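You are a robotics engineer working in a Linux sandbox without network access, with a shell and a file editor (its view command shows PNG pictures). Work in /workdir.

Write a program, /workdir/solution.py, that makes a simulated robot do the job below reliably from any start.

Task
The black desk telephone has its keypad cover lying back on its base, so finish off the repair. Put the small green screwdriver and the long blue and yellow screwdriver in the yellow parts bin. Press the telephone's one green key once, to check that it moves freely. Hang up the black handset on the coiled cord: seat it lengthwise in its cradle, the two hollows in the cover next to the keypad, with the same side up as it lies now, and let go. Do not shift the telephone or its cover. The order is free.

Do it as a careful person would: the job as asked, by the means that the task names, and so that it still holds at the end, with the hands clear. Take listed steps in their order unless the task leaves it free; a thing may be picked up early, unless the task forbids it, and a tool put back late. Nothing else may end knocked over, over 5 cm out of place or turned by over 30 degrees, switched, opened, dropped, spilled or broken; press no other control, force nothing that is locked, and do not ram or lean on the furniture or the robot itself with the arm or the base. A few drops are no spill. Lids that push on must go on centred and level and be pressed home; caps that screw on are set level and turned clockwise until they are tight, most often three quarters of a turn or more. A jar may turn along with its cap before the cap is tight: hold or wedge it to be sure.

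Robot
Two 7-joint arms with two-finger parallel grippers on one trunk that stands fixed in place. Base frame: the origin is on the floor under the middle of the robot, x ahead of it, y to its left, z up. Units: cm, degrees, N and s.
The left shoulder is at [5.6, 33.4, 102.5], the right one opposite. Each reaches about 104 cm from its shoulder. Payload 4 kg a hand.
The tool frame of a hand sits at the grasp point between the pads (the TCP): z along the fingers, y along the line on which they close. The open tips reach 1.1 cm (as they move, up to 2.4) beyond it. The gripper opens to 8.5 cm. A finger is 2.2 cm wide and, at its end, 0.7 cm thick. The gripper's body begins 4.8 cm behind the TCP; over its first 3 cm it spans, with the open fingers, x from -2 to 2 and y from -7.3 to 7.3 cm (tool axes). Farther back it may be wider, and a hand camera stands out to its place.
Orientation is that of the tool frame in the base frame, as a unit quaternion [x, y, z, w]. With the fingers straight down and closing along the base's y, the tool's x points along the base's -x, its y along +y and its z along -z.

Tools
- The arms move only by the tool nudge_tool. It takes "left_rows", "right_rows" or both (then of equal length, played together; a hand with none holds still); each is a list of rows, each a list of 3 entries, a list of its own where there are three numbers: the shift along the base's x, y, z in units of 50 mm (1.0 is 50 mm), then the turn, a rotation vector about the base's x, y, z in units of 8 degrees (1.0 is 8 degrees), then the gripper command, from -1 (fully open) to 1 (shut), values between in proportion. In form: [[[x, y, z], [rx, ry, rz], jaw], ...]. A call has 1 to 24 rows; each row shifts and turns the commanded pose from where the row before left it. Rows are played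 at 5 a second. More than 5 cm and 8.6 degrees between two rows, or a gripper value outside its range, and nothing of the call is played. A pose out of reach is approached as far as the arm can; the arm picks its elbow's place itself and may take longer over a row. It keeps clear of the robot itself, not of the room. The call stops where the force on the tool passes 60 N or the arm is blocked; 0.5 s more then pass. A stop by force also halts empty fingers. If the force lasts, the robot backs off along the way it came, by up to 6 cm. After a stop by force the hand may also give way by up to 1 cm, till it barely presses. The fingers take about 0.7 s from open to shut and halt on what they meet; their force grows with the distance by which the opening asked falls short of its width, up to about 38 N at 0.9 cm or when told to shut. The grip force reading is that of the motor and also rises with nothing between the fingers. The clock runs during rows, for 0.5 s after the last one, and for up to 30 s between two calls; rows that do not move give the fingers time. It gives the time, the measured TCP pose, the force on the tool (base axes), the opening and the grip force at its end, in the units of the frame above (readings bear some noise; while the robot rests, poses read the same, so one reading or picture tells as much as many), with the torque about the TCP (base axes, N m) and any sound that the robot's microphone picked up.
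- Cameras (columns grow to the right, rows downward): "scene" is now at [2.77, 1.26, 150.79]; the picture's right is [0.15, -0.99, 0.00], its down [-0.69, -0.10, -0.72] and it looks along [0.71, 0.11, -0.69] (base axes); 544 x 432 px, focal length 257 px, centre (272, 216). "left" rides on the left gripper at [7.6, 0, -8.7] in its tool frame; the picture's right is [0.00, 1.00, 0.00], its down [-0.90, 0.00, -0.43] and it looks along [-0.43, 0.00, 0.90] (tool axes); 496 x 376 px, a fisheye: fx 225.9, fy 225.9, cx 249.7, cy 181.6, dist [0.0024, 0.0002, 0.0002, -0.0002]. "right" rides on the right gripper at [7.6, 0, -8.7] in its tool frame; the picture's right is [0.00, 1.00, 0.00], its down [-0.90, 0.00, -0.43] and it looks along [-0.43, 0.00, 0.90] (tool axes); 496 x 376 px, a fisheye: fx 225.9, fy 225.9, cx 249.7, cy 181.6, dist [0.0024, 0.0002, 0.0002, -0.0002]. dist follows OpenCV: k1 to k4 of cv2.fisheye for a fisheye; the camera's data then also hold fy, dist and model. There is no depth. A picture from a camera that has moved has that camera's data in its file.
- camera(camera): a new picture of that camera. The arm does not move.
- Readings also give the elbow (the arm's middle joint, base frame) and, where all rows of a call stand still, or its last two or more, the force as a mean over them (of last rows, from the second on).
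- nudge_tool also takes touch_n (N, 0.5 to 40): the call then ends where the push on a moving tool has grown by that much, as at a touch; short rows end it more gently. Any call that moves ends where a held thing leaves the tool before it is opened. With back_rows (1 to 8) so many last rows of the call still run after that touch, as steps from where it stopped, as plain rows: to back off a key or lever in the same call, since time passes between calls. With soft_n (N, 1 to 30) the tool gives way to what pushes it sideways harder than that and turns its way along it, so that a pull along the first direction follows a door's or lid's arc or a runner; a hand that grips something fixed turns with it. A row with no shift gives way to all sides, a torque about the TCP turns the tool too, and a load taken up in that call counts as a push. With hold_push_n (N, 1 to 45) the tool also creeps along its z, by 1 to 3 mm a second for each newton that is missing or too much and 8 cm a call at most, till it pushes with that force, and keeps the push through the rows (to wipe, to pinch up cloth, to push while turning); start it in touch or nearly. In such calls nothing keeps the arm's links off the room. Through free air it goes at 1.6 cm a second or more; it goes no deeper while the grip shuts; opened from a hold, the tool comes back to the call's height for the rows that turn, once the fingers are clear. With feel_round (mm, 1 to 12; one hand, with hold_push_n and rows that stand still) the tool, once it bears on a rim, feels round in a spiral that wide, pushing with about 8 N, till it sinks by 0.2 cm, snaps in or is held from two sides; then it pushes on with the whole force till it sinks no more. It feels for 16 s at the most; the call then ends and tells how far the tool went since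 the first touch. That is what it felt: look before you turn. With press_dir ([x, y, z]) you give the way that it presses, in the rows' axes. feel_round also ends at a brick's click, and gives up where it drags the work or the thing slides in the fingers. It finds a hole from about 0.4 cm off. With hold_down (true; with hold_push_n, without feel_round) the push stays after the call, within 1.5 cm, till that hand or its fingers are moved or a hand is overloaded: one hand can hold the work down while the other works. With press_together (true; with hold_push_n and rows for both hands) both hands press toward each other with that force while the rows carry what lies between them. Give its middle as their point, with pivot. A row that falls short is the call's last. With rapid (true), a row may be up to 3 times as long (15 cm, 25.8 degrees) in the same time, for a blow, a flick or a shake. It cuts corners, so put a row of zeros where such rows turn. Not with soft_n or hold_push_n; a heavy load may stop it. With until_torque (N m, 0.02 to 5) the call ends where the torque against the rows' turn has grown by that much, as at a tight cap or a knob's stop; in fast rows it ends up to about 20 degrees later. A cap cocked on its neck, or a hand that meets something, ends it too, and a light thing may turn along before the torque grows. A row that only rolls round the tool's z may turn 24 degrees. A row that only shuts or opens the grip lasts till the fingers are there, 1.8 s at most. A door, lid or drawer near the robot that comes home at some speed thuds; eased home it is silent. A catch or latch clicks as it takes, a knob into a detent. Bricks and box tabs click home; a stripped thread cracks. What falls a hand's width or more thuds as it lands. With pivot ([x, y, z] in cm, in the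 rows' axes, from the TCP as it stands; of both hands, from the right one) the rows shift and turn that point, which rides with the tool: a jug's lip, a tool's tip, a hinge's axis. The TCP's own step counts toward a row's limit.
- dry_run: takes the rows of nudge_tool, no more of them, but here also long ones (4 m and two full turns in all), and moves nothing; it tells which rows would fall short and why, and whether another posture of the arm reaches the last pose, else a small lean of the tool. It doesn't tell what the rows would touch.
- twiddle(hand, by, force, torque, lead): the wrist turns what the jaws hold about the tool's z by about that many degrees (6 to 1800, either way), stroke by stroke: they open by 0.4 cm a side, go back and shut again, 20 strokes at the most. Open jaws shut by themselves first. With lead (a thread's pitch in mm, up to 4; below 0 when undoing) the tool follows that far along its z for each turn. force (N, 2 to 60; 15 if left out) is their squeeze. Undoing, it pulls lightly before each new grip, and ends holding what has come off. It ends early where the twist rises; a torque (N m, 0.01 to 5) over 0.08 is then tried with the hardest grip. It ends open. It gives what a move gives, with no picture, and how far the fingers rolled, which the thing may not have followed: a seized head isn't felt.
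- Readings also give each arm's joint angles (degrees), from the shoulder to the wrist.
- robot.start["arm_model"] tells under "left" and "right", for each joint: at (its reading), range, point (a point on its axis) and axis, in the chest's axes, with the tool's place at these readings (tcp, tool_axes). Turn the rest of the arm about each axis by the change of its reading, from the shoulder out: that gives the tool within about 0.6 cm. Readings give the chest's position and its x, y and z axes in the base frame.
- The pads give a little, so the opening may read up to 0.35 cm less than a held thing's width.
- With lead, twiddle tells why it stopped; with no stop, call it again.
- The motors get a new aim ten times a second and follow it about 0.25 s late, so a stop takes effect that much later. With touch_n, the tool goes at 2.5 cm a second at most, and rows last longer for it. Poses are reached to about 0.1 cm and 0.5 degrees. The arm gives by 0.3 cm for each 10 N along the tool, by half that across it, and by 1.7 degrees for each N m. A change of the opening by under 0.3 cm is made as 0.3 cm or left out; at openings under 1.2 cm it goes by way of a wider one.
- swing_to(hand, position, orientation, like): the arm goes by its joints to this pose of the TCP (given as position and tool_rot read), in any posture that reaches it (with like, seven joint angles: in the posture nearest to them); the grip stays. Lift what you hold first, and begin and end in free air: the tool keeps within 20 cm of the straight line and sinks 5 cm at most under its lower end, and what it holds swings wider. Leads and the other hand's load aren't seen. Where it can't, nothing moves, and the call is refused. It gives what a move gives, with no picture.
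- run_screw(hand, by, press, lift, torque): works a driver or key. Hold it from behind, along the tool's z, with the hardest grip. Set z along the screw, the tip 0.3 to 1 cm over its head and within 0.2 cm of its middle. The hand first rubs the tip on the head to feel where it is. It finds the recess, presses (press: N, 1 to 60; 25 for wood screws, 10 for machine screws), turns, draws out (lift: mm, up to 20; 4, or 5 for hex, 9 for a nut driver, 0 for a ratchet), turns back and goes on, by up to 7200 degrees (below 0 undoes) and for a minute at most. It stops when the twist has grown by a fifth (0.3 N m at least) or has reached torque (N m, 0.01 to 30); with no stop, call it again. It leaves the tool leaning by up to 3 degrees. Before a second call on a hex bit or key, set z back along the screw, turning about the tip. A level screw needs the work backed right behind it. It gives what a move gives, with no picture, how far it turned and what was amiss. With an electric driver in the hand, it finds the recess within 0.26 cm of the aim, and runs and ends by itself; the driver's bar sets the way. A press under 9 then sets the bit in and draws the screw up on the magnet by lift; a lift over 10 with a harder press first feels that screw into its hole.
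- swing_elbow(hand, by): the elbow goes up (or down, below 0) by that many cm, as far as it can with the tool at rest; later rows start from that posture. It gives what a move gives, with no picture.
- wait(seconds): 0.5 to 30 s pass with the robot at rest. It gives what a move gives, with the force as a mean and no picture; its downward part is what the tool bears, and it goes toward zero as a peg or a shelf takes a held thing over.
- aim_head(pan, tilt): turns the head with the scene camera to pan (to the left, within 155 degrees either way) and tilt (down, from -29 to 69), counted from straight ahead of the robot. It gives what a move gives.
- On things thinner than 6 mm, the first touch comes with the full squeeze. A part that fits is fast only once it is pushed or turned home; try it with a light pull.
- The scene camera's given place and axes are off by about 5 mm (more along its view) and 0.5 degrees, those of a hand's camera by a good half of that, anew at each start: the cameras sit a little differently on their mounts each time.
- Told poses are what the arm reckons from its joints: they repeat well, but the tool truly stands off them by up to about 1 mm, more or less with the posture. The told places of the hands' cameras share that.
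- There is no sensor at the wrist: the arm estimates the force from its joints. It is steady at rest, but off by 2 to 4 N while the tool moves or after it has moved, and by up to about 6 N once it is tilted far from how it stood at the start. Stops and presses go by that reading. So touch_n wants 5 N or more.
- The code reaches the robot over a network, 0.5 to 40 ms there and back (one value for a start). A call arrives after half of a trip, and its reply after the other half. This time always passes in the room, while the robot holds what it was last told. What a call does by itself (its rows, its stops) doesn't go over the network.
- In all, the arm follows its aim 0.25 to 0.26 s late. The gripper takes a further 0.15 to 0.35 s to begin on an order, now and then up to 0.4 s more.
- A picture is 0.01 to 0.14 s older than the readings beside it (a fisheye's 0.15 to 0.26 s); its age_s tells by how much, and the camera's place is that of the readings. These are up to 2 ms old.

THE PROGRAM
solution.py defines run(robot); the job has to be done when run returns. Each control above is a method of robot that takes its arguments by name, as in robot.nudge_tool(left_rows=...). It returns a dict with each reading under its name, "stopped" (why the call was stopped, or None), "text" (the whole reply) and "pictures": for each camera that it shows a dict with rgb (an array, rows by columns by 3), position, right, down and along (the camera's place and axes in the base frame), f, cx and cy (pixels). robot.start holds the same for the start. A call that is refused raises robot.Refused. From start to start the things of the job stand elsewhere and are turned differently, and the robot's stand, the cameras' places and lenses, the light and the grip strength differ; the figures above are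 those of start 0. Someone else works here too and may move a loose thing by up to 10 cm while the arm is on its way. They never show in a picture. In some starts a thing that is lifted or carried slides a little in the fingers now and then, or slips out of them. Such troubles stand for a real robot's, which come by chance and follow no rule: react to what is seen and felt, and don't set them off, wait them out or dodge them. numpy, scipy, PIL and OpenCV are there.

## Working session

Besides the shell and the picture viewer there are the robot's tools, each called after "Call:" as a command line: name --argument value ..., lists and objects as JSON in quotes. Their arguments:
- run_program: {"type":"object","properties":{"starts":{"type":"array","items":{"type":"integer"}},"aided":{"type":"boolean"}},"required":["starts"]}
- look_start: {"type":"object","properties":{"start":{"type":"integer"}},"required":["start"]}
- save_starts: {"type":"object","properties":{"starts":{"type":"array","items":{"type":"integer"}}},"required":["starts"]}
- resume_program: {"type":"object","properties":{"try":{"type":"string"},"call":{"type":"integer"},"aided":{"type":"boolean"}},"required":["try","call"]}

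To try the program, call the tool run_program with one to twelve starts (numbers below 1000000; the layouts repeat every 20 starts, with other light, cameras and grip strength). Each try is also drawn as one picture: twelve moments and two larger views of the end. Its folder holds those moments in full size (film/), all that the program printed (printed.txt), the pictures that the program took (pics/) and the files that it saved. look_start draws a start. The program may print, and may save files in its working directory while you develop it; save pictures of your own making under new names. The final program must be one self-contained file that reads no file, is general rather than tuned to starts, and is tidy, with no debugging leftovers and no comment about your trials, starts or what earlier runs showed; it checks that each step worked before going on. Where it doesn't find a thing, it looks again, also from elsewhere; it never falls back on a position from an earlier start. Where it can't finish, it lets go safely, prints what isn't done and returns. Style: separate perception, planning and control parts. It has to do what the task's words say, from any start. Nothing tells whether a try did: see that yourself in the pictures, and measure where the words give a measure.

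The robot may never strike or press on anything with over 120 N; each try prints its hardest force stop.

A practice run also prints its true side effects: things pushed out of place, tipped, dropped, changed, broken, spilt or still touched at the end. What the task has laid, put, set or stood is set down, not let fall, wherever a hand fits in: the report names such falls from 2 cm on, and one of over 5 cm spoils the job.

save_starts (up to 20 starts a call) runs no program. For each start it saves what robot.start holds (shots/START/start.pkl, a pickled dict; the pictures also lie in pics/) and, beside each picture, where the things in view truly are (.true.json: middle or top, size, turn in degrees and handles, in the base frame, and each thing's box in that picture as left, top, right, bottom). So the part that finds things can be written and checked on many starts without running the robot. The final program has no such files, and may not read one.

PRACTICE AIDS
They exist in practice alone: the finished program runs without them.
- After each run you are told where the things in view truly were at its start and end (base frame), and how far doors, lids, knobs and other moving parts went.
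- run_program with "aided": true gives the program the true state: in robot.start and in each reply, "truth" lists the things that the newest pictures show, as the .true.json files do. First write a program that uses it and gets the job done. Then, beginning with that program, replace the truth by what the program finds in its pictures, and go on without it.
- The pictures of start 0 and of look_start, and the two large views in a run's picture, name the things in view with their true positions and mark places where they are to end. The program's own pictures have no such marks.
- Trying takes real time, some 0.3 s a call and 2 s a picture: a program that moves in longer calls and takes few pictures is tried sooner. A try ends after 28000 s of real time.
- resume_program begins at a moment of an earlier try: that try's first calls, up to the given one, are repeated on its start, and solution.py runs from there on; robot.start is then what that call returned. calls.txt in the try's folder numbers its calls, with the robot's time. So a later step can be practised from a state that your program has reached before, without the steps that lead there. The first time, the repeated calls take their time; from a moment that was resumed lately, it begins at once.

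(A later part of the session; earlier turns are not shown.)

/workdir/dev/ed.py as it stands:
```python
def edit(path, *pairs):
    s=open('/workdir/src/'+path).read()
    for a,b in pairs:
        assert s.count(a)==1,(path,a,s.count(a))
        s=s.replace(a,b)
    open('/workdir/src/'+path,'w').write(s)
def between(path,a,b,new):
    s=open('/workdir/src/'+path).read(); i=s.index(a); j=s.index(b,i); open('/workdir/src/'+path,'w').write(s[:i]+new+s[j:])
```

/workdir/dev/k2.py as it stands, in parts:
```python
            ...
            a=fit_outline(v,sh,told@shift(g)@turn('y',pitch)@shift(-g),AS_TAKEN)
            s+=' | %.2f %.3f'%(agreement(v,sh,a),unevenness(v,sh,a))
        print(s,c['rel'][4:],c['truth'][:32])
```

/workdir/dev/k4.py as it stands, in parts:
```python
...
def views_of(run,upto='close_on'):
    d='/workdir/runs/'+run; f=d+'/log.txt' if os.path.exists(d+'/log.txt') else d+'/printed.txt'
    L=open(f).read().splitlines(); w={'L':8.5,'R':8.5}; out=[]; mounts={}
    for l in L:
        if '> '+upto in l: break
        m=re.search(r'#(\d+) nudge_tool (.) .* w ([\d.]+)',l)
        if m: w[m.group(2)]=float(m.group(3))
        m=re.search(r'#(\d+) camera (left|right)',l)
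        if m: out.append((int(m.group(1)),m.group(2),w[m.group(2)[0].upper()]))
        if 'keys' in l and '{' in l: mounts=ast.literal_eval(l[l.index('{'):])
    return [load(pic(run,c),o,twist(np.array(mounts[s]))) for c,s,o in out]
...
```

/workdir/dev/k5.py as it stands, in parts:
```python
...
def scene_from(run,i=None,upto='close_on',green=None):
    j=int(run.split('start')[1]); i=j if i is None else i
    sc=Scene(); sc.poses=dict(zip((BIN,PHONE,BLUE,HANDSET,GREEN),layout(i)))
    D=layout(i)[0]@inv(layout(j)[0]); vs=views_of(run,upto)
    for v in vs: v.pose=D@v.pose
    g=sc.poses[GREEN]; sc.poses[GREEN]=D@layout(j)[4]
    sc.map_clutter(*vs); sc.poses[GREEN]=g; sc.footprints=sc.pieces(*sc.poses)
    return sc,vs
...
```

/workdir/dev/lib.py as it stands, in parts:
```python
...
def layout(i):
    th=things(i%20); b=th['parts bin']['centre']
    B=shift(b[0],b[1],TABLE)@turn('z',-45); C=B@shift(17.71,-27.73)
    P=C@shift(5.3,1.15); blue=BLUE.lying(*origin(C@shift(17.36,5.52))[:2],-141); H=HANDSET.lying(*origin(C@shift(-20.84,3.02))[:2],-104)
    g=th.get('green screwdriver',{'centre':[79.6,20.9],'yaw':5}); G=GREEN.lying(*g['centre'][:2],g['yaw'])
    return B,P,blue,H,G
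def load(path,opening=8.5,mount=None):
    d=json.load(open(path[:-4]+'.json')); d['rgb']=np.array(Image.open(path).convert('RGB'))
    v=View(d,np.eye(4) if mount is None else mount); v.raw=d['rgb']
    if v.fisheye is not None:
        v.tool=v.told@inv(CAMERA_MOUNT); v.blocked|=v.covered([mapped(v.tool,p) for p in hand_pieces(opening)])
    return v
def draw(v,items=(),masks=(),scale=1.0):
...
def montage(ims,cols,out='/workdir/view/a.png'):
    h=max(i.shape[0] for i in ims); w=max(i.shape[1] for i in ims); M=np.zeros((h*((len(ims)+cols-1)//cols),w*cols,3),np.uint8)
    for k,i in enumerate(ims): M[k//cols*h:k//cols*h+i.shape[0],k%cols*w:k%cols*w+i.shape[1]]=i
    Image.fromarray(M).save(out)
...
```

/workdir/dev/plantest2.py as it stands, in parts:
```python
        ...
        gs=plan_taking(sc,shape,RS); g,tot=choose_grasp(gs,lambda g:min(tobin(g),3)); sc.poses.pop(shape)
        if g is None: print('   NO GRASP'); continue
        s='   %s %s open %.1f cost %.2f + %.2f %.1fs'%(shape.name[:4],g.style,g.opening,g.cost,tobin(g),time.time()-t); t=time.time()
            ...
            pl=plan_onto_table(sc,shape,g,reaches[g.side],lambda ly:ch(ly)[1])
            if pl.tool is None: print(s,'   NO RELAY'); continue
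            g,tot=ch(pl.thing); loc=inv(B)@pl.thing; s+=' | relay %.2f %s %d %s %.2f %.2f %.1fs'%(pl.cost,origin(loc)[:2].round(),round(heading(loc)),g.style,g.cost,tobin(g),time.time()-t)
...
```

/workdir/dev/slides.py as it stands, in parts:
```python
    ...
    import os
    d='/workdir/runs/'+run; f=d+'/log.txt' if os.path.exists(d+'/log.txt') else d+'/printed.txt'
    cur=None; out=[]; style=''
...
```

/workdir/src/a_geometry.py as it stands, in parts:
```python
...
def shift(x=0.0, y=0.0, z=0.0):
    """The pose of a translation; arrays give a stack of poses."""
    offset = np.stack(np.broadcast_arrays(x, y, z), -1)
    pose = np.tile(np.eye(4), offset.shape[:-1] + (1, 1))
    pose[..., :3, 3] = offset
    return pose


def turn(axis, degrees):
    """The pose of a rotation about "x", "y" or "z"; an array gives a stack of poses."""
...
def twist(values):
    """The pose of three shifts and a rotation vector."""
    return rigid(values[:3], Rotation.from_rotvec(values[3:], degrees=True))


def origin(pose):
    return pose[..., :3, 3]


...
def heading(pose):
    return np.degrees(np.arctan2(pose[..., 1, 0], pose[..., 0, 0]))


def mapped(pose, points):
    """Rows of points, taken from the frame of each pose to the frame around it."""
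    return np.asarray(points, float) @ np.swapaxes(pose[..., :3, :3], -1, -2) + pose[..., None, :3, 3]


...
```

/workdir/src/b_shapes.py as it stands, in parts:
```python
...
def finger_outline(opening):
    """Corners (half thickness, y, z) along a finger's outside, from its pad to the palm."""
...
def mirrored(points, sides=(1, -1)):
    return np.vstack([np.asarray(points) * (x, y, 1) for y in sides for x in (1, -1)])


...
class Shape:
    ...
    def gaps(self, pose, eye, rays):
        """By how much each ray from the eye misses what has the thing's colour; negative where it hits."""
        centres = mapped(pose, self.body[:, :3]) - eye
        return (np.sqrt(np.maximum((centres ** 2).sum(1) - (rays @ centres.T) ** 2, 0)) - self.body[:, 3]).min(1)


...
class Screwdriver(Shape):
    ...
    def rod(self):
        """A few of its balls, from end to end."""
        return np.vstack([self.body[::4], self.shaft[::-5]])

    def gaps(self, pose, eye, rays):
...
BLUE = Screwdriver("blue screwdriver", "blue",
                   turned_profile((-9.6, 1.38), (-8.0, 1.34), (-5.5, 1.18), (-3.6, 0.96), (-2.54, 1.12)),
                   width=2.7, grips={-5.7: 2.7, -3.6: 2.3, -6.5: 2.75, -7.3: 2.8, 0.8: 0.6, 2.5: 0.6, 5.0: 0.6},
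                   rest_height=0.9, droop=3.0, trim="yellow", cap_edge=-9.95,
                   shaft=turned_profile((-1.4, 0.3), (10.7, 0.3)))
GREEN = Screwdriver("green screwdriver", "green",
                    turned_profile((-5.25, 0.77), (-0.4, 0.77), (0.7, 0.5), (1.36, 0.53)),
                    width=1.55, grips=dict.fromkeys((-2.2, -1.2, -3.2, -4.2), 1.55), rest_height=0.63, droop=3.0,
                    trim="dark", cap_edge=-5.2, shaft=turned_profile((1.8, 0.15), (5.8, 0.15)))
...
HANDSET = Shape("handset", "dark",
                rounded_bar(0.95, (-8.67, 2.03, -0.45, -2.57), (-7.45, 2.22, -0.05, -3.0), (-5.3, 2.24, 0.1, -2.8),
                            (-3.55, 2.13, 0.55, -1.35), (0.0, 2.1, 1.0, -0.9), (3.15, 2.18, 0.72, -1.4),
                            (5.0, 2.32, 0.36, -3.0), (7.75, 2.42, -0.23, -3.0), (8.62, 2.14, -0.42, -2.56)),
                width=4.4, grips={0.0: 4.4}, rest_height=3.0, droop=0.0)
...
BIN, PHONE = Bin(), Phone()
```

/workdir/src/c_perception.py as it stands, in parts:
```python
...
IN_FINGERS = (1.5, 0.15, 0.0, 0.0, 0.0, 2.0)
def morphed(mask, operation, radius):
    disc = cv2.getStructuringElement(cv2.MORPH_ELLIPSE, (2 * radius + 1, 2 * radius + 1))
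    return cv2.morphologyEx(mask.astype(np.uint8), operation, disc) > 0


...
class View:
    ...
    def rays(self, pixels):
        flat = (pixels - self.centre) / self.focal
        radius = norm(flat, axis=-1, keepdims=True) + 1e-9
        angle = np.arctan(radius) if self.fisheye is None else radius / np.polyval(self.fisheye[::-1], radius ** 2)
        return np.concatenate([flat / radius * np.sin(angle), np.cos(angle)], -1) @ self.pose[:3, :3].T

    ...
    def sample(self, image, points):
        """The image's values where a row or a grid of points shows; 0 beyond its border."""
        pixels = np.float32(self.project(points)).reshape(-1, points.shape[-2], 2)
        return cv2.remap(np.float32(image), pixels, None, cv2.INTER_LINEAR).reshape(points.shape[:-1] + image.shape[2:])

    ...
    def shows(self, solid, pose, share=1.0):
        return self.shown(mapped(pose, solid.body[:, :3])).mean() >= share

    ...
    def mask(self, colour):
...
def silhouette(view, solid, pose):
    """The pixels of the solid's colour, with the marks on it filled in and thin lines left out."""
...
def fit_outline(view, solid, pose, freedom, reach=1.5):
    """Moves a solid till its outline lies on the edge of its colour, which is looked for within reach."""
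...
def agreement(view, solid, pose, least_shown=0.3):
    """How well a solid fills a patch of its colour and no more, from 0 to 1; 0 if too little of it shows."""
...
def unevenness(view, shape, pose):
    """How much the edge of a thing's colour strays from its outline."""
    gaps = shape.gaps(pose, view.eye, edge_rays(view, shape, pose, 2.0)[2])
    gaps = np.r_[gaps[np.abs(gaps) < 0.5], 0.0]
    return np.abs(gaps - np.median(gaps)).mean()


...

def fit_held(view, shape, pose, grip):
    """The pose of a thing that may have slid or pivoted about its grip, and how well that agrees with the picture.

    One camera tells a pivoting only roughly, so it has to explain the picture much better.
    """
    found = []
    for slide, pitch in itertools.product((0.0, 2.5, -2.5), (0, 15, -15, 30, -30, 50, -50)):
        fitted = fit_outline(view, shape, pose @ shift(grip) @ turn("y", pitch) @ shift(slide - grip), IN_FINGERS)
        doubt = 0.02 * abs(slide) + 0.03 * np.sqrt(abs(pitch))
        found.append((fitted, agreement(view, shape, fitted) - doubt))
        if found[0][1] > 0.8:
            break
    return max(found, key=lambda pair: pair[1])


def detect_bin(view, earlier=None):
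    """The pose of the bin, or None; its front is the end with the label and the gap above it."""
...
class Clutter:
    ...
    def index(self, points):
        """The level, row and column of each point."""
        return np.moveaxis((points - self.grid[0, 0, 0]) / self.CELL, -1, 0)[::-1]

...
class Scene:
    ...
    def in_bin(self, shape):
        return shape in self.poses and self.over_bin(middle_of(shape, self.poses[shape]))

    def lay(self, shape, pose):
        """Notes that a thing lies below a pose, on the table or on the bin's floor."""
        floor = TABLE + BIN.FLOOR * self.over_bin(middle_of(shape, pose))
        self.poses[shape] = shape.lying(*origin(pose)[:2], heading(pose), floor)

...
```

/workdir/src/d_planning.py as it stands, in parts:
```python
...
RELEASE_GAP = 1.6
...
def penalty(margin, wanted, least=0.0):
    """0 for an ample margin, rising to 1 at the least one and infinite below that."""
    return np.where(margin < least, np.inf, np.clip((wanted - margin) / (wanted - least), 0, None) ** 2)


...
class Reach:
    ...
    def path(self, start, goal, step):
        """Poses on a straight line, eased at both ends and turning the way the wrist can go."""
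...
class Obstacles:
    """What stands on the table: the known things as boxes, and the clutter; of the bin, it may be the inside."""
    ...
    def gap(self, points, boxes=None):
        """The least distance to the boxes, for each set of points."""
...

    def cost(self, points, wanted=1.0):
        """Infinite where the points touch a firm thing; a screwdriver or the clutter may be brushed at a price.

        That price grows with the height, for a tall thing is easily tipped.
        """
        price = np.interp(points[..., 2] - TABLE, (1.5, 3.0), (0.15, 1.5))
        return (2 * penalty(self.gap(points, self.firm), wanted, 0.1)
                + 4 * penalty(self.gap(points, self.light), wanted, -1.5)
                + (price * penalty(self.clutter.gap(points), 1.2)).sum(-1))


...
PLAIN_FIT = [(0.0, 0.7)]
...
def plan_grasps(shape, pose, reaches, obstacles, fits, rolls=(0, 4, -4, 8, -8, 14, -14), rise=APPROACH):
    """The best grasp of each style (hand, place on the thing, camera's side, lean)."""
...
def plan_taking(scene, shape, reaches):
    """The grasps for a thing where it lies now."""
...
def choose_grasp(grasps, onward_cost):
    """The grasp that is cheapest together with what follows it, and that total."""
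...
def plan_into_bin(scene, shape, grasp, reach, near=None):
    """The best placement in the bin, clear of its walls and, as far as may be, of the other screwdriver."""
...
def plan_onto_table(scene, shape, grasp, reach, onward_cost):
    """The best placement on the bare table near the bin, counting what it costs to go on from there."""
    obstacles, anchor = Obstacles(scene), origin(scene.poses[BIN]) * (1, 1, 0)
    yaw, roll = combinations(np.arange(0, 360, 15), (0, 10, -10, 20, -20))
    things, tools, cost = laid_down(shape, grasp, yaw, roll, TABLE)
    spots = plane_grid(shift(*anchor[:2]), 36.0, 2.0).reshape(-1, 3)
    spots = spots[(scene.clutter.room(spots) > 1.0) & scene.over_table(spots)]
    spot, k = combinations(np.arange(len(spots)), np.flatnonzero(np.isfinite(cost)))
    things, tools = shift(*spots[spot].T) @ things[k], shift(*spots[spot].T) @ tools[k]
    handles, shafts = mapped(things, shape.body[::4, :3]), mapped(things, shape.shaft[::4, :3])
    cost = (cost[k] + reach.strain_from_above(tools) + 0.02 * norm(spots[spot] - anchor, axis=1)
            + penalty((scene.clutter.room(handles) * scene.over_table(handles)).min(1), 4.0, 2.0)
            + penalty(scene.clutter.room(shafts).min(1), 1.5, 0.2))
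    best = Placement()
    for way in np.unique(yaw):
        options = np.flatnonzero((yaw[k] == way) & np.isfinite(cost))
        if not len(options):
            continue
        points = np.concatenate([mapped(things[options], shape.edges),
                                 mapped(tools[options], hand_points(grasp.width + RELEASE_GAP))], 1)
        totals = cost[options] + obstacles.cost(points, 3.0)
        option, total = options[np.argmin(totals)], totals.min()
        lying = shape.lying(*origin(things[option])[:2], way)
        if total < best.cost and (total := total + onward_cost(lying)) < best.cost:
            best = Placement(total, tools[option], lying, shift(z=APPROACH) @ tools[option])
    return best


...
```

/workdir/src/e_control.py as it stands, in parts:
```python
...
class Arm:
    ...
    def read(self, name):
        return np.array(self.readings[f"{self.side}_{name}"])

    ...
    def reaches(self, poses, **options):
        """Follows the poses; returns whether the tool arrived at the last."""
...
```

```bash
cd /workdir && grep -n "locate green\|> hand_over\|camera" runs/020_start27/log.txt | head -40; cd dev; python - <<'EOF'
from k5 import *
run='020_start27'
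vs=views_of(run); i=27
B,Pn,bl,H,G=layout(i)
ims=[draw(v,[(GREEN,G)],[morphed(v.mask('white'),cv2.MORPH_OPEN,2)],0.8) for v in vs]
for v in vs: print(v.sample(np.float32(morphed(v.mask('white'),cv2.MORPH_OPEN,2)),mapped(G,GREEN.body[::3,:3])*(1,1,0)+(0,0,75.2)), v.shows(GREEN,G), v.area)
montage(ims,4)
EOF
```

```text
6:  #5 camera scene
12:    #8 camera left
17:    #11 camera left
22:    #14 camera left
29:    #18 camera right
34:    #21 camera right
39:    #24 camera right
47:  #28 camera right
65:    #40 camera right
68:      locate green screwdriver None
74:        #43 camera right
77:          locate green screwdriver (76.46 21.37 75.63|yaw 103.0 pitch 3.0)
79:        #46 camera right
82:          locate green screwdriver (76.46 21.33 75.63|yaw 102.8 pitch 3.0)
84:        #49 camera right
87:          locate green screwdriver (76.48 21.35 75.63|yaw 102.2 pitch 3.0)
89:        #52 camera right
92:          locate green screwdriver (76.51 21.50 75.63|yaw 102.8 pitch 3.0)
96:        #55 camera right
103:        #59 camera right
113:      #63 camera right
118:      #67 camera right
124:  > hand_over
141:    #81 camera right
143:      locate green screwdriver None
149:        #84 camera right
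152:          locate green screwdriver None
157:        #88 camera left
164:        #92 camera left
174:      #96 camera left
180:      #101 camera left
186:  > hand_over
203:    #112 camera left
206:      locate green screwdriver (76.40 21.26 75.63|yaw 102.8 pitch 3.0)
212:        #115 camera left
216:          locate green screwdriver (76.54 21.27 75.63|yaw 102.2 pitch 3.0)
220:        #118 camera left
227:        #122 camera left
237:      #126 camera left
243:      #131 camera left
[0. 0. 0. 0. 0. 0. 0.] False (np.float64(65.53615808236977), np.float64(-3.0805096304591126), 32.0)
[0. 0. 0. 0. 0. 0. 0.] True (np.float64(64.61010184609778), np.float64(-3.5055364795538635), 32.0)
[0. 0. 0. 0. 0. 0. 0.] True (np.float64(64.65528547612425), np.float64(-3.7049923996188365), 32.0)
[0. 0. 0. 0. 0. 0. 0.] True (np.float64(64.31186684382182), np.float64(-3.4907130255331733), 32.0)
[0. 0. 0. 0. 0. 0. 0.] True (np.float64(64.55532090117222), np.float64(-3.6277225820391132), 32.0)
[0. 0. 0. 0. 0. 0. 0.] True (np.float64(64.43856206944545), np.float64(-3.5439767213274522), 32.0)
[0. 0. 0. 0. 0. 0. 0.] False (np.float64(66.93240090221315), np.float64(-10.01471558536813), 32.0)
[0. 0. 0. 0. 0. 0. 0.] False (np.float64(65.98405389209006), np.float64(33.27083021604562), 32.0)
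[0. 0. 0. 0. 0. 0. 0.] True (np.float64(66.54767595123141), np.float64(19.192911176455063), 32.0)
[0. 0. 0. 0. 0. 0. 0.] True (np.float64(64.86180707794902), np.float64(34.18499252062219), 32.0)
[0. 0. 0. 0. 0. 0. 0.] True (np.float64(66.54385767352052), np.float64(2.192961277065848), 32.0)
[0. 0. 0. 0. 0. 0. 0.] True (np.float64(81.33730736082443), np.float64(-0.5426756558849536), 32.0)
[0. 0. 0. 0. 0. 0. 0.] True (np.float64(83.63082837994736), np.float64(1.5494340719135296), 32.0)
[0. 0. 0. 0. 0. 0. 0.] True (np.float64(83.25015894734284), np.float64(1.3213316002326665), 32.0)
```

View /workdir/view/a.png

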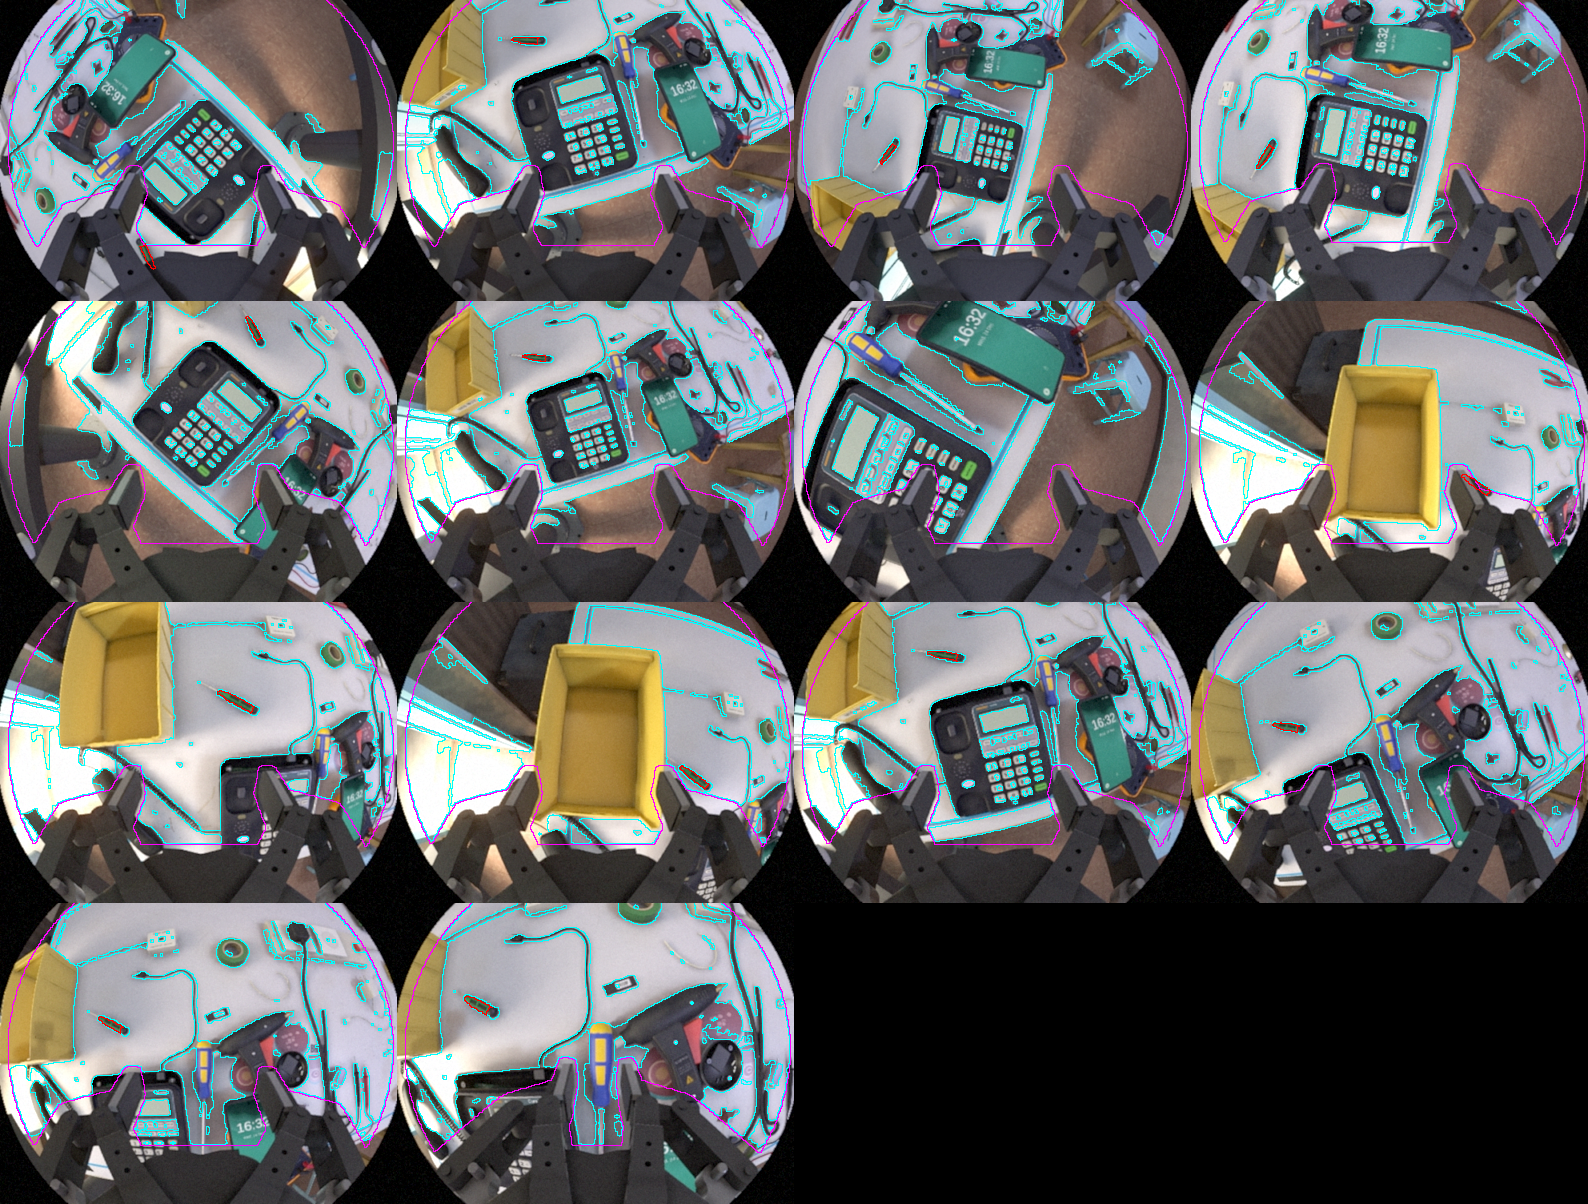

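```bash
cd /workdir/dev; python - <<'EOF'
from k5 import *
run='020_start27'
L=open('/workdir/runs/'+run+'/log.txt').read().splitlines()
mounts=[ast.literal_eval(l[l.index('{'):]) for l in L if 'keys' in l and '{' in l][-2]
v=load(pic(run,101),1.99,twist(np.array(mounts['left'])))
told=P(68.76,19.29,83.86,179.8,3.0); grip=-3.6
ims=[draw(v,[(BLUE,told)],[silhouette(v,BLUE,told)],1.5)]
res=[]
for dz in (0,0.5,1.0,-0.5):
  for pitch in (0,8,-8,15,-15,30):
    for slide in (0,2.5,-2.5):
        f=fit_outline(v,BLUE,told@shift(grip,0,dz)@turn('y',pitch)@shift(slide-grip),IN_FINGERS); res.append((agreement(v,BLUE,f),unevenness(v,BLUE,f),dz,pitch,slide,f))
res.sort(key=lambda r:-r[0])
for r in res[:10]+[r for r in res if r[2]==0 and r[3] in(0,30)]: print('%.2f %.3f'%r[:2],r[2:5],err(r[5],told))
ims.append(draw(v,[(BLUE,res[0][5])],[],1.5)); ims.append(draw(v,[(BLUE,P(65.84,18.97,79.82,-179.5,33))],[],1.5))
montage([i[:,120:620] for i in ims],3)
EOF
```

```text
0.95 0.057 (0.5, 30, 0) (2.16 0.43 -2.83|3.9)
0.94 0.056 (0.5, 30, 2.5) (2.16 0.48 -2.83|4.4)
0.93 0.044 (0, 30, 2.5) (3.06 0.57 -3.85|6.4)
0.90 0.114 (-0.5, 30, 2.5) (3.68 0.15 -4.71|3.8)
0.89 0.084 (1.0, 30, 2.5) (1.46 0.15 -1.92|1.2)
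0.89 0.090 (1.0, 30, 0) (1.50 0.14 -1.94|1.2)
0.89 0.040 (1.0, 0, 0) (-0.24 0.07 1.00|0.3)
0.89 0.041 (1.0, 0, -2.5) (-0.24 0.07 1.00|0.3)
0.89 0.040 (1.0, 0, 2.5) (-0.24 0.06 1.00|0.3)
0.87 0.068 (1.0, 8, 2.5) (-0.65 -0.02 0.59|-0.3)
0.93 0.044 (0, 30, 2.5) (3.06 0.57 -3.85|6.4)
0.73 0.110 (0, 30, -2.5) (-2.61 -0.07 -0.57|-1.2)
0.66 0.107 (0, 0, 0) (-0.24 -0.16 -0.00|-1.4)
0.63 0.140 (0, 0, -2.5) (-0.25 -0.44 0.00|-1.9)
0.43 0.151 (0, 0, 2.5) (0.79 0.48 0.00|4.1)
0.08 0.120 (0, 30, 0) (0.69 0.01 -2.48|0.8)
```

View /workdir/view/a.png

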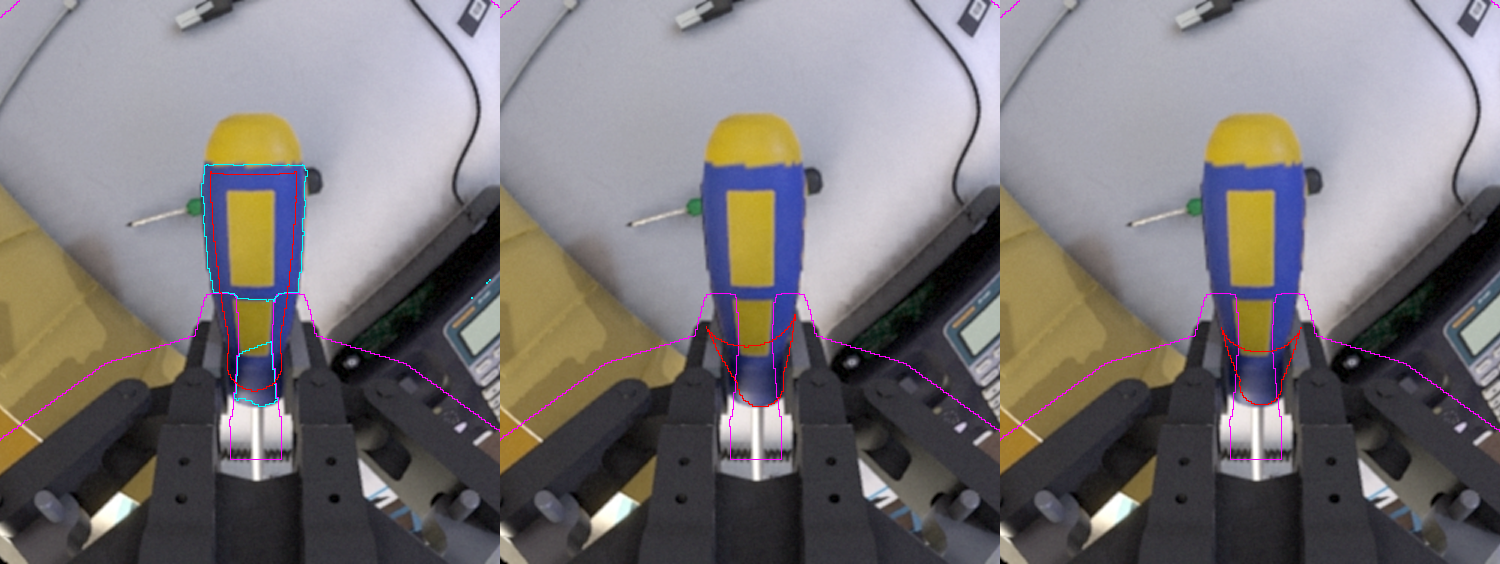

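```bash
cd /workdir && cat > /tmp/e1.py <<'EOF'
import sys; sys.path.insert(0,'/workdir/dev')
from ed import *
between('c_perception.py','def fit_held(','def detect_bin(','''def fit_held(view, shape, pose, grip):
    """The pose of a thing that may have slid or pivoted about its grip, and how well that agrees with the picture.

    One camera tells a pivoting only roughly, so it has to explain the picture much better.
    """
    moves = [(slide, 0.0, pitch) for slide in (0.0, 2.5, -2.5) for pitch in (0, 15, -15, 30, -30, 50, -50)]
    coloured, found = view.rays(view.pixels[silhouette(view, shape, pose)][::5]), []
    for slide, rise, pitch in moves + [(0.0, -0.7, 0), (0.0, 0.7, 0)]:
        guess = pose @ shift(grip, 0.0, rise) @ turn("y", pitch) @ shift(slide - grip)
        fitted = fit_outline(view, shape, guess, IN_FINGERS)
        fit = agreement(view, shape, fitted) - 0.02 * abs(slide) - 0.07 * abs(rise) - 0.03 * np.sqrt(abs(pitch))
        if fit > 0.8 and not found:
            return fitted, fit
        found.append((fitted, fit, (shape.gaps(fitted, view.eye, coloured) < 0).sum()))
    enough = 0.7 * max(covered * (fit > 0.4) for _, fit, covered in found)
    return max(((fitted, fit) for fitted, fit, covered in found if covered >= enough), key=lambda pair: pair[1])


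''')
EOF
python /tmp/e1.py; cat > dev/k7.py <<'EOF'
from k5 import *
num=r'(-?[\d.]+)'
def pp(s): return P(*map(float,re.match(r'\(%s %s %s\|yaw %s pitch %s\)'%((num,)*5),s).groups()))
for run in sys.argv[1:]:
    L=open('/workdir/runs/'+run+'/log.txt').read().splitlines() if os.path.exists('/workdir/runs/'+run+'/log.txt') else open('/workdir/runs/'+run+'/printed.txt').read().splitlines()
    for l in L:
        if 'keys' in l and '{' in l: mounts=ast.literal_eval(l[l.index('{'):])
        if m:=re.search(r'> pick_up (\w+)',l): shape={'blue':BLUE,'green':GREEN,'handset':HANDSET}[m.group(1)]
        if m:=re.search(r"hover_over Grasp\('\w+', "+num,l): grip=float(m.group(1))
        if m:=re.search(r'nudge_tool .* w ([\d.]+)',l):
            w=float(m.group(1)); t=re.search(r'\| %s\s*\[%s, %s, %s\]'%(shape.name[:4] if shape is not HANDSET else 'telep',num,num,num),l.replace('green','gree')) if 'shape' in dir() else None
        if m:=re.search(r'#(\d+) camera (left|right)',l): call,side=int(m.group(1)),m.group(2)
        if 'fit_held' in l and shape is not HANDSET:
            told=pp(l[l.index('told ')+5:]); old=pp(l[l.index('fitted ')+7:])
            v=load(pic(run,call),w,twist(np.array(mounts[side])))
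            f,fit=fit_held(v,shape,told,grip)
            print(run,call,shape.name[:4],'truth',t.groups() if t else None,'new',origin(inv(v.tool)@f).round(1),'%.2f'%fit,'pitch %.0f'%-np.degrees(np.arcsin(f[2,0])),'| old',origin(inv(v.tool)@old).round(1),l.split()[-1])
EOF
cd dev; python k7.py 020_start27 017_start21 019_start24 019_start20 020_start30 2>&1 | tail -40
```

```text
020_start27 67 blue truth ('-6.1', '0.2', '-0.6') new [-5.9  0.2 -0.7] 0.98 pitch 3 | old [-5.9  0.2 -0.7] 0.98
020_start27 101 blue truth ('-3.2', '0.1', '0.5') new [-3.5  0.   0.5] 0.79 pitch 3 | old [-7.   0.3  4.9] 0.74
020_start27 131 blue truth ('-3.6', '0.0', '1.5') new [-3.7 -0.1  1.3] 0.99 pitch 3 | old [-3.7 -0.   1.3] 1.00
020_start27 135 blue truth ('-3.7', '-0.0', '1.5') new [-3.7 -0.1  1.3] 0.99 pitch 3 | old [-3.7 -0.1  1.3] 0.99
020_start27 166 gree truth ('-2.3', '0.1', '1.6') new [-2.3  0.   1.5] 0.99 pitch 3 | old [-2.3  0.   1.5] 0.98
020_start27 170 gree truth ('-2.3', '0.1', '1.5') new [-2.3  0.1  1.5] 1.00 pitch 3 | old [-2.3  0.   1.5] 0.95
017_start21 67 blue truth ('-7.1', '0.0', '-0.2') new [-6.9 -0.  -0.2] 0.92 pitch 3 | old [-6.7 -0.  -1.2] -6.4)
017_start21 96 blue truth ('-5.7', '-0.1', '0.6') new [-5.7 -0.2  0.4] 0.99 pitch 3 | old [-5.4 -0.1 -0.1] 0.5)
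017_start21 102 blue truth ('-5.8', '-0.0', '1.0') new [-5.4 -0.  -0.1] 0.92 pitch 3 | old [-5.4 -0.  -0.1] 0.0)
017_start21 140 gree truth ('1.3', '0.1', '2.1') new [1.1 0.  2. ] 0.84 pitch 3 | old [-0.2 -0.  -1.1] -42.2)
017_start21 169 gree truth ('1.3', '0.0', '2.1') new [ 1.  -0.1  2. ] 0.86 pitch 3 | old [ 0.1 -0.1 -1.5] -42.8)
017_start21 198 gree truth ('2.2', '-0.0', '2.1') new [ 2.  -0.   2.1] 0.95 pitch 3 | old [ 2.  -0.   2.1] 0.0)
017_start21 204 gree truth ('2.2', '-0.0', '2.2') new [2.  0.  2.1] 0.99 pitch 3 | old [2.  0.  2.1] -0.0)
017_start21 207 gree truth ('2.2', '0.0', '2.1') new [2.  0.  2.1] 0.99 pitch 3 | old [1.9 0.  2.1] -0.0)
019_start24 61 blue truth ('-5.3', '0.0', '-0.1') new [-5.2 -0.1 -0.2] 1.00 pitch 3 | old [-5.2 -0.1 -0.2] 0.99
019_start24 90 blue truth ('-5.8', '-0.0', '0.6') new [-5.5 -0.1  0.5] 0.99 pitch 3 | old [-5.5 -0.1  0.5] 1.00
019_start24 97 blue truth ('-5.7', '0.1', '0.6') new [-5.5 -0.1  0.5] 0.99 pitch 3 | old [-5.5 -0.2  0.5] 1.00
019_start24 175 gree truth ('4.5', '0.1', '2.8') new [ 4.4 -0.1  2.5] 0.95 pitch 3 | old [ 4.4 -0.1  2.5] 0.94
019_start24 183 gree truth ('4.3', '-0.1', '2.8') new [ 4.3 -0.1  2.5] 0.95 pitch 3 | old [ 4.3 -0.1  2.5] 0.96
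019_start20 63 blue truth ('-4.7', '0.2', '-0.6') new [-4.7  0.5 -0.5] 0.99 pitch 3 | old [-4.7  0.4 -0.5] 0.99
019_start20 92 blue truth ('-5.4', '0.1', '0.0') new [-5.5  0.  -0. ] 0.99 pitch 3 | old [-5.5  0.1 -0. ] 0.98
019_start20 96 blue truth ('-5.4', '0.1', '0.0') new [-5.5 -0.  -0. ] 0.99 pitch 3 | old [-5.5 -0.1 -0. ] 0.99
019_start20 127 gree truth ('1.3', '0.1', '2.0') new [ 1.  -0.1  2. ] 1.00 pitch 3 | old [ 1.  -0.1  2. ] 0.99
019_start20 131 gree truth ('1.2', '0.1', '1.9') new [ 0.9 -0.   2. ] 1.00 pitch 3 | old [ 0.9 -0.   2. ] 1.00
020_start30 61 blue truth ('-6.0', '-0.0', '-0.8') new [-5.9 -0.  -0.7] 0.95 pitch 3 | old [-5.9 -0.  -0.7] 0.95
020_start30 90 blue truth ('-5.2', '0.1', '-0.5') new [-5.2 -0.1 -0.5] 0.98 pitch 3 | old [-5.2 -0.1 -0.5] 0.99
020_start30 97 blue truth ('-5.2', '-0.0', '-0.5') new [-5.3 -0.  -0.5] 0.99 pitch 3 | old [-5.3 -0.1 -0.5] 0.99
020_start30 129 gree truth ('1.4', '0.1', '2.3') new [ 1.2 -0.   2.3] 0.99 pitch 3 | old [ 1.2 -0.   2.3] 1.00
020_start30 135 gree truth ('1.5', '0.1', '2.3') new [ 1.2 -0.1  2.3] 1.00 pitch 3 | old [ 1.2 -0.   2.3] 1.00
```

```bash
cd /workdir && cat > /tmp/e1.py <<'EOF'
import sys; sys.path.insert(0,'/workdir/dev')
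from ed import *
edit('d_planning.py',
("""        totals = cost[options] + obstacles.cost(points, 3.0)
""","""        totals = cost[options] + obstacles.cost(points) + 2 * penalty(obstacles.gap(points), 3.0, 1.0)
"""),
("""    def cost(self, points, wanted=1.0):""","""    def cost(self, points):"""),
("""        return (2 * penalty(self.gap(points, self.firm), wanted, 0.1)
                + 4 * penalty(self.gap(points, self.light), wanted, -1.5)
""","""        return (2 * penalty(self.gap(points, self.firm), 1.0, 0.1) + 4 * penalty(self.gap(points, self.light), 1.0, -1.5)
"""))
EOF
python /tmp/e1.py; cat > dev/plantest3.py <<'EOF'
from k5 import *
RUNS=['019_start20','019_start24','019_start30','019_start39']
def rodgap(sc,shape,g,pl,other):
    a=mapped(pl.thing,shape.rod[:,:3]); c=mapped(sc.poses[other],other.rod[:,:3]); r=other.rod[:,3]
    tips=mapped(pl.tool,mirrored(finger_outline(g.width+RELEASE_GAP)[1:2]))
    return (norm(a[:,None,:2]-c[:,:2],axis=-1)-r-shape.rod[:,3:]).min(), (norm(tips[:,None,:2]-c[:,:2],axis=-1)-r).min()
order=(BLUE,GREEN) if sys.argv[1]=='b' else (GREEN,BLUE)
for i in (map(int,sys.argv[2:]) if sys.argv[2:] else range(20)):
    sc,_=scene_from(RUNS[i%4],i); B=sc.poses[BIN]; s='%2d'%i
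    for shape in order:
        cache={}
        def tobin(g):
            if g.style not in cache: cache[g.style]=plan_into_bin(sc,shape,g,reaches[g.side])
            return cache[g.style].cost
        gs=plan_taking(sc,shape,RS); g,tot=choose_grasp(gs,lambda g:min(tobin(g),3)); sc.poses.pop(shape)
        if g is None: s+='   NO GRASP'; continue
        s+=' || %s %s %.1f+%.1f'%(shape.name[0],str(g.style).replace("'","").replace(' ',''),g.cost,tobin(g))
        if tobin(g)>3.5:
            cache={}; ob=Obstacles(sc); ch=lambda ly: choose_grasp(plan_grasps(shape,ly,RS,ob,PLAIN_FIT),tobin)
            pl=plan_onto_table(sc,shape,g,reaches[g.side],lambda ly:ch(ly)[1])
            if pl.tool is None: s+='   NO RELAY'; continue
            g,tot=ch(pl.thing); loc=inv(B)@pl.thing; s+=' relay %.1f %s %d %s %.1f+%.1f'%(pl.cost,origin(loc)[:2].round(),round(heading(loc)),str(g.style).replace("'","").replace(' ',''),g.cost,tobin(g))
        pl=cache[g.style]; loc=inv(B)@pl.thing; s+=' bin %s %d'%(origin(loc)[:2].round(),round(heading(loc)))
        if shape is order[1] and sc.in_bin(order[0]): s+=' gaps %.1f %.1f'%rodgap(sc,shape,g,pl,order[0])
        sc.lay(shape,pl.thing)
    print(s,flush=True)
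EOF
cd dev; (python plantest3.py b > /tmp/o1 2>&1 & python plantest3.py g > /tmp/o2 2>&1; wait; cat /tmp/o1 /tmp/o2)
```

```text
 0 || b (right,-7.3,180,30) 3.9+inf   NO RELAY || g (left,-2.2,0,6) 1.4+0.3 bin [ 2. -3.] 52
 1 || b (right,-5.7,180,18) 2.2+inf relay 2.1 [ 13. -10.] -120 (left,-3.6,0,6) 0.4+0.8 bin [ 0. -0.] 60 || g (left,-2.2,0,6) 3.1+0.6 bin [2. 1.] -52 gaps -0.3 0.5
 2 || b (right,-3.6,0,6) 2.8+0.8 bin [ 0. -0.] 60 || g (left,-2.2,180,0) 0.5+0.5 bin [-1.  5.] 56 gaps 2.4 1.1
 3 || b (right,-6.5,180,18) 2.1+inf relay 2.8 [ 18. -10.] -150 (left,-5.7,180,24) 0.3+1.3 bin [ 0. -0.] -60 || g (right,-4.2,0,12) 0.7+0.7 bin [3. 1.] 56 gaps -0.4 0.6
 4 || b (right,-6.5,180,24) 2.8+inf relay 4.3 [ 16. -10.] -150 (left,-3.6,180,6) 0.3+1.1 bin [-0.  0.] 120 || g (left,-4.2,0,12) 1.5+0.7 bin [-3.  3.] 124 gaps -0.2 1.1
 5 || b (right,-5.7,180,12) 2.0+inf relay 1.9 [ 14. -11.] -135 (left,-3.6,180,6) 0.3+1.0 bin [-0.  0.] 60 || g (left,-2.2,0,6) 2.1+0.6 bin [ 2. -1.] -52 gaps -0.3 0.6
 6 || b (right,-5.7,180,12) 1.9+inf relay 2.9 [24. -1.] -30 (left,-3.6,0,12) 0.5+0.7 bin [0. 1.] 60 || g (left,-1.2,0,0) 0.7+0.5 bin [ 3. -5.] 56 gaps 2.5 1.5
 7 || b (right,-6.5,180,24) 2.8+inf   NO RELAY || g (left,-4.2,180,18) 0.8+0.0 bin [ 0. -4.] 4
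 8 || b (right,-3.6,0,6) 2.5+0.8 bin [ 0. -0.] 60 || g (left,-2.2,180,0) 0.5+0.5 bin [-1.  5.] 56 gaps 2.4 1.1
 9 || b (right,-5.7,0,-12) 2.0+inf relay 2.4 [21. -1.] -30 (left,-3.6,0,12) 0.7+0.7 bin [0. 1.] 60 || g (left,-4.2,0,6) 0.6+0.7 bin [ 2. -1.] -56 gaps -0.4 0.6
10 || b (right,-6.5,0,-24) 4.0+inf relay 4.2 [ 18. -10.] -150 (left,-5.7,180,24) 0.3+1.3 bin [ 0. -0.] -60 || g (left,-1.2,0,12) 2.0+0.4 bin [-2. -3.] 128 gaps 1.8 0.8
11 || b (right,-3.6,0,12) 2.3+0.9 bin [-0.  1.] 120 || g (left,-3.2,180,12) 0.7+0.3 bin [0. 5.] 128 gaps 1.5 0.9
12 || b (right,-5.7,180,12) 1.3+inf relay 1.8 [ 18. -10.] -150 (left,-5.7,180,12) 0.1+1.1 bin [1. 1.] 60 || g (left,-2.2,180,0) 0.5+0.5 bin [-1.  5.] 56 gaps 1.9 0.9
13 || b (right,-5.7,180,12) 2.0+inf relay 4.8 [11. -8.] -120 (left,-6.5,0,-6) 0.4+1.4 bin [0. 0.] 64 || g (left,-2.2,0,6) 0.6+0.7 bin [1. 0.] -56 gaps -0.4 0.7
14 || b (right,-5.7,180,12) 1.9+inf relay 1.8 [ 16. -10.] -135 (left,-5.7,0,-12) 0.1+1.3 bin [ 1. -1.] -60 || g (left,-2.2,180,12) 0.7+0.1 bin [-1. -5.] -52 gaps 2.4 1.4
15 || b (right,-6.5,0,-24) 2.3+inf relay 2.4 [ 16. -10.] -135 (left,-3.6,180,6) 0.3+1.1 bin [-0.  0.] 120 || g (left,-3.2,180,6) 0.6+0.5 bin [0. 5.] 128 gaps 1.6 0.8
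16 || b (right,-5.7,180,12) 2.0+inf relay 2.3 [ 18. -10.] -150 (left,-3.6,180,6) 0.3+1.0 bin [-0.  0.] 60 || g (left,-4.2,180,18) 0.8+0.2 bin [-0.  4.] 144 gaps -0.0 0.9
17 || b (right,-5.7,0,-12) 2.0+inf relay 2.6 [14. -8.] -120 (left,-3.6,0,6) 0.3+1.0 bin [ 0. -0.] 60 || g (right,-4.2,180,24) 1.0+0.4 bin [ 0. -1.] -40 gaps -0.2 2.3
18 || b (right,-3.6,0,6) 2.8+0.8 bin [ 0. -0.] 60 || g (left,-2.2,180,0) 0.5+0.5 bin [-1.  5.] 56 gaps 2.4 1.1
19 || b (right,-5.7,180,18) 2.2+inf relay 3.6 [28. -8.] -30 (left,-3.6,0,12) 0.5+0.7 bin [0. 1.] 60 || g (left,-4.2,180,18) 0.8+0.2 bin [-1.  3.] 148 gaps -0.1 1.3
 0 || g (left,-2.2,0,6) 1.4+0.3 bin [ 2. -3.] 52 || b (right,-7.3,180,30) 3.9+inf relay 2.8 [ 16. -10.] -135 (left,-5.7,180,18) 0.2+1.3 bin [-1.  0.] -120 gaps 2.4 1.9
 1 || g (left,-1.2,0,12) 3.2+0.2 bin [-2. -3.] 128 || b (right,-5.7,180,18) 2.2+inf relay 2.5 [ 13. -10.] -120 (left,-5.7,0,-12) 0.2+1.4 bin [ 1. -1.] -60 gaps 1.8 1.3
 2 || g (left,-4.2,180,12) 0.7+0.1 bin [-1.  0.] 128 || b (right,-3.6,0,6) 2.8+1.7 bin [ 0. -0.] 60 gaps -0.2 0.1
 3 || g (right,-4.2,0,12) 0.7+0.4 bin [3. 1.] 56 || b (right,-6.5,180,18) 2.1+inf relay 2.2 [ 14. -11.] -135 (left,-5.7,180,18) 0.2+1.6 bin [-0.  0.] -120 gaps 0.8 0.5
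 4 || g (left,-4.2,0,12) 1.5+0.3 bin [ 3. -5.] -56 || b (right,-6.5,180,24) 2.8+inf relay 3.8 [ 16. -10.] -135 (left,-5.7,180,18) 0.2+2.0 bin [1. 0.] -60 gaps -0.0 4.6
 5 || g (left,-2.2,0,6) 2.1+0.3 bin [-2. -3.] 128 || b (right,-5.7,180,12) 2.0+inf relay 2.0 [ 14. -11.] -135 (left,-5.7,0,-12) 0.1+1.2 bin [ 0. -1.] -60 gaps 1.8 1.4
 6 || g (left,-2.2,0,6) 0.6+0.3 bin [-2. -3.] 128 || b (right,-5.7,180,12) 1.9+inf relay 1.7 [14. -8.] -120 (left,-5.7,0,-12) 0.1+1.3 bin [ 1. -1.] -60 gaps 1.8 1.4
 7 || g (left,-4.2,180,18) 0.8+0.0 bin [ 0. -4.] 4 || b (right,-6.5,180,24) 2.8+inf relay 3.4 [ 16. -10.] -135 (left,-5.7,180,18) 0.2+1.5 bin [1. 0.] -60 gaps 0.3 6.4
 8 || g (left,-4.2,180,12) 0.7+0.1 bin [-1.  0.] 128 || b (right,-3.6,0,6) 2.5+1.7 bin [ 0. -0.] 60 gaps -0.2 0.1
 9 || g (left,-2.2,0,6) 0.6+0.3 bin [ 2. -4.] -52 || b (right,-5.7,0,-12) 2.0+inf relay 2.5 [ 16. -10.] -135 (left,-3.6,180,6) 0.3+1.7 bin [-0.  0.] 60 gaps -0.2 0.2
10 || g (left,-1.2,0,12) 2.0+0.2 bin [ 2. -3.] 52 || b (right,-6.5,0,-24) 4.0+inf relay 2.4 [ 14. -11.] -135 (left,-5.7,180,18) 0.2+1.3 bin [-1.  0.] -120 gaps 2.5 1.9
11 || g (left,-4.2,180,12) 0.7+0.1 bin [-1.  3.] 128 || b (right,-3.6,0,12) 2.3+1.5 bin [-1.  1.] 120 gaps -0.0 0.5
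12 || g (left,-4.2,180,12) 0.7+0.1 bin [-1.  0.] 128 || b (right,-5.7,180,12) 1.3+inf relay 2.5 [14. -8.] -120 (left,-3.6,0,6) 0.3+1.8 bin [ 0. -0.] 60 gaps -0.2 0.1
13 || g (left,-2.2,0,6) 0.6+0.3 bin [ 2. -3.] 52 || b (right,-5.7,180,12) 2.0+inf relay 2.3 [ 14. -11.] -135 (left,-3.6,180,12) 0.3+1.3 bin [-1. -1.] -120 gaps 2.0 1.4
14 || g (left,-4.2,180,12) 0.7+0.1 bin [-1.  0.] 128 || b (right,-5.7,180,12) 1.9+inf relay 2.5 [14. -8.] -120 (left,-3.6,0,6) 0.3+1.8 bin [ 0. -0.] 60 gaps -0.2 0.1
15 || g (left,-4.2,180,12) 0.7+0.1 bin [-1.  0.] 128 || b (right,-6.5,0,-24) 2.3+inf relay 3.2 [ 16. -10.] -135 (left,-3.6,180,12) 0.3+2.1 bin [-1. -1.] -120 gaps -0.2 0.8
16 || g (left,-4.2,180,12) 0.7+0.1 bin [-1.  0.] 128 || b (right,-5.7,180,12) 2.0+inf relay 3.0 [ 14. -11.] -135 (left,-3.6,180,6) 0.3+2.0 bin [-0.  0.] 60 gaps -0.4 0.1
17 || g (right,-4.2,180,18) 0.8+0.0 bin [-1. -6.] -140 || b (right,-5.7,0,-12) 2.0+inf relay 2.1 [ 16. -10.] -135 (left,-3.6,0,-12) 0.3+1.3 bin [-1.  0.] -120 gaps 0.7 2.8
18 || g (left,-4.2,180,12) 0.7+0.1 bin [-1.  0.] 128 || b (right,-3.6,0,6) 2.8+1.7 bin [ 0. -0.] 60 gaps -0.2 0.1
19 || g (left,-4.2,180,12) 0.7+0.1 bin [-1.  0.] 128 || b (right,-5.7,180,18) 2.2+inf relay 3.0 [ 13. -10.] -120 (left,-3.6,0,6) 0.4+1.7 bin [ 0. -0.] 60 gaps -0.2 0.1
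```

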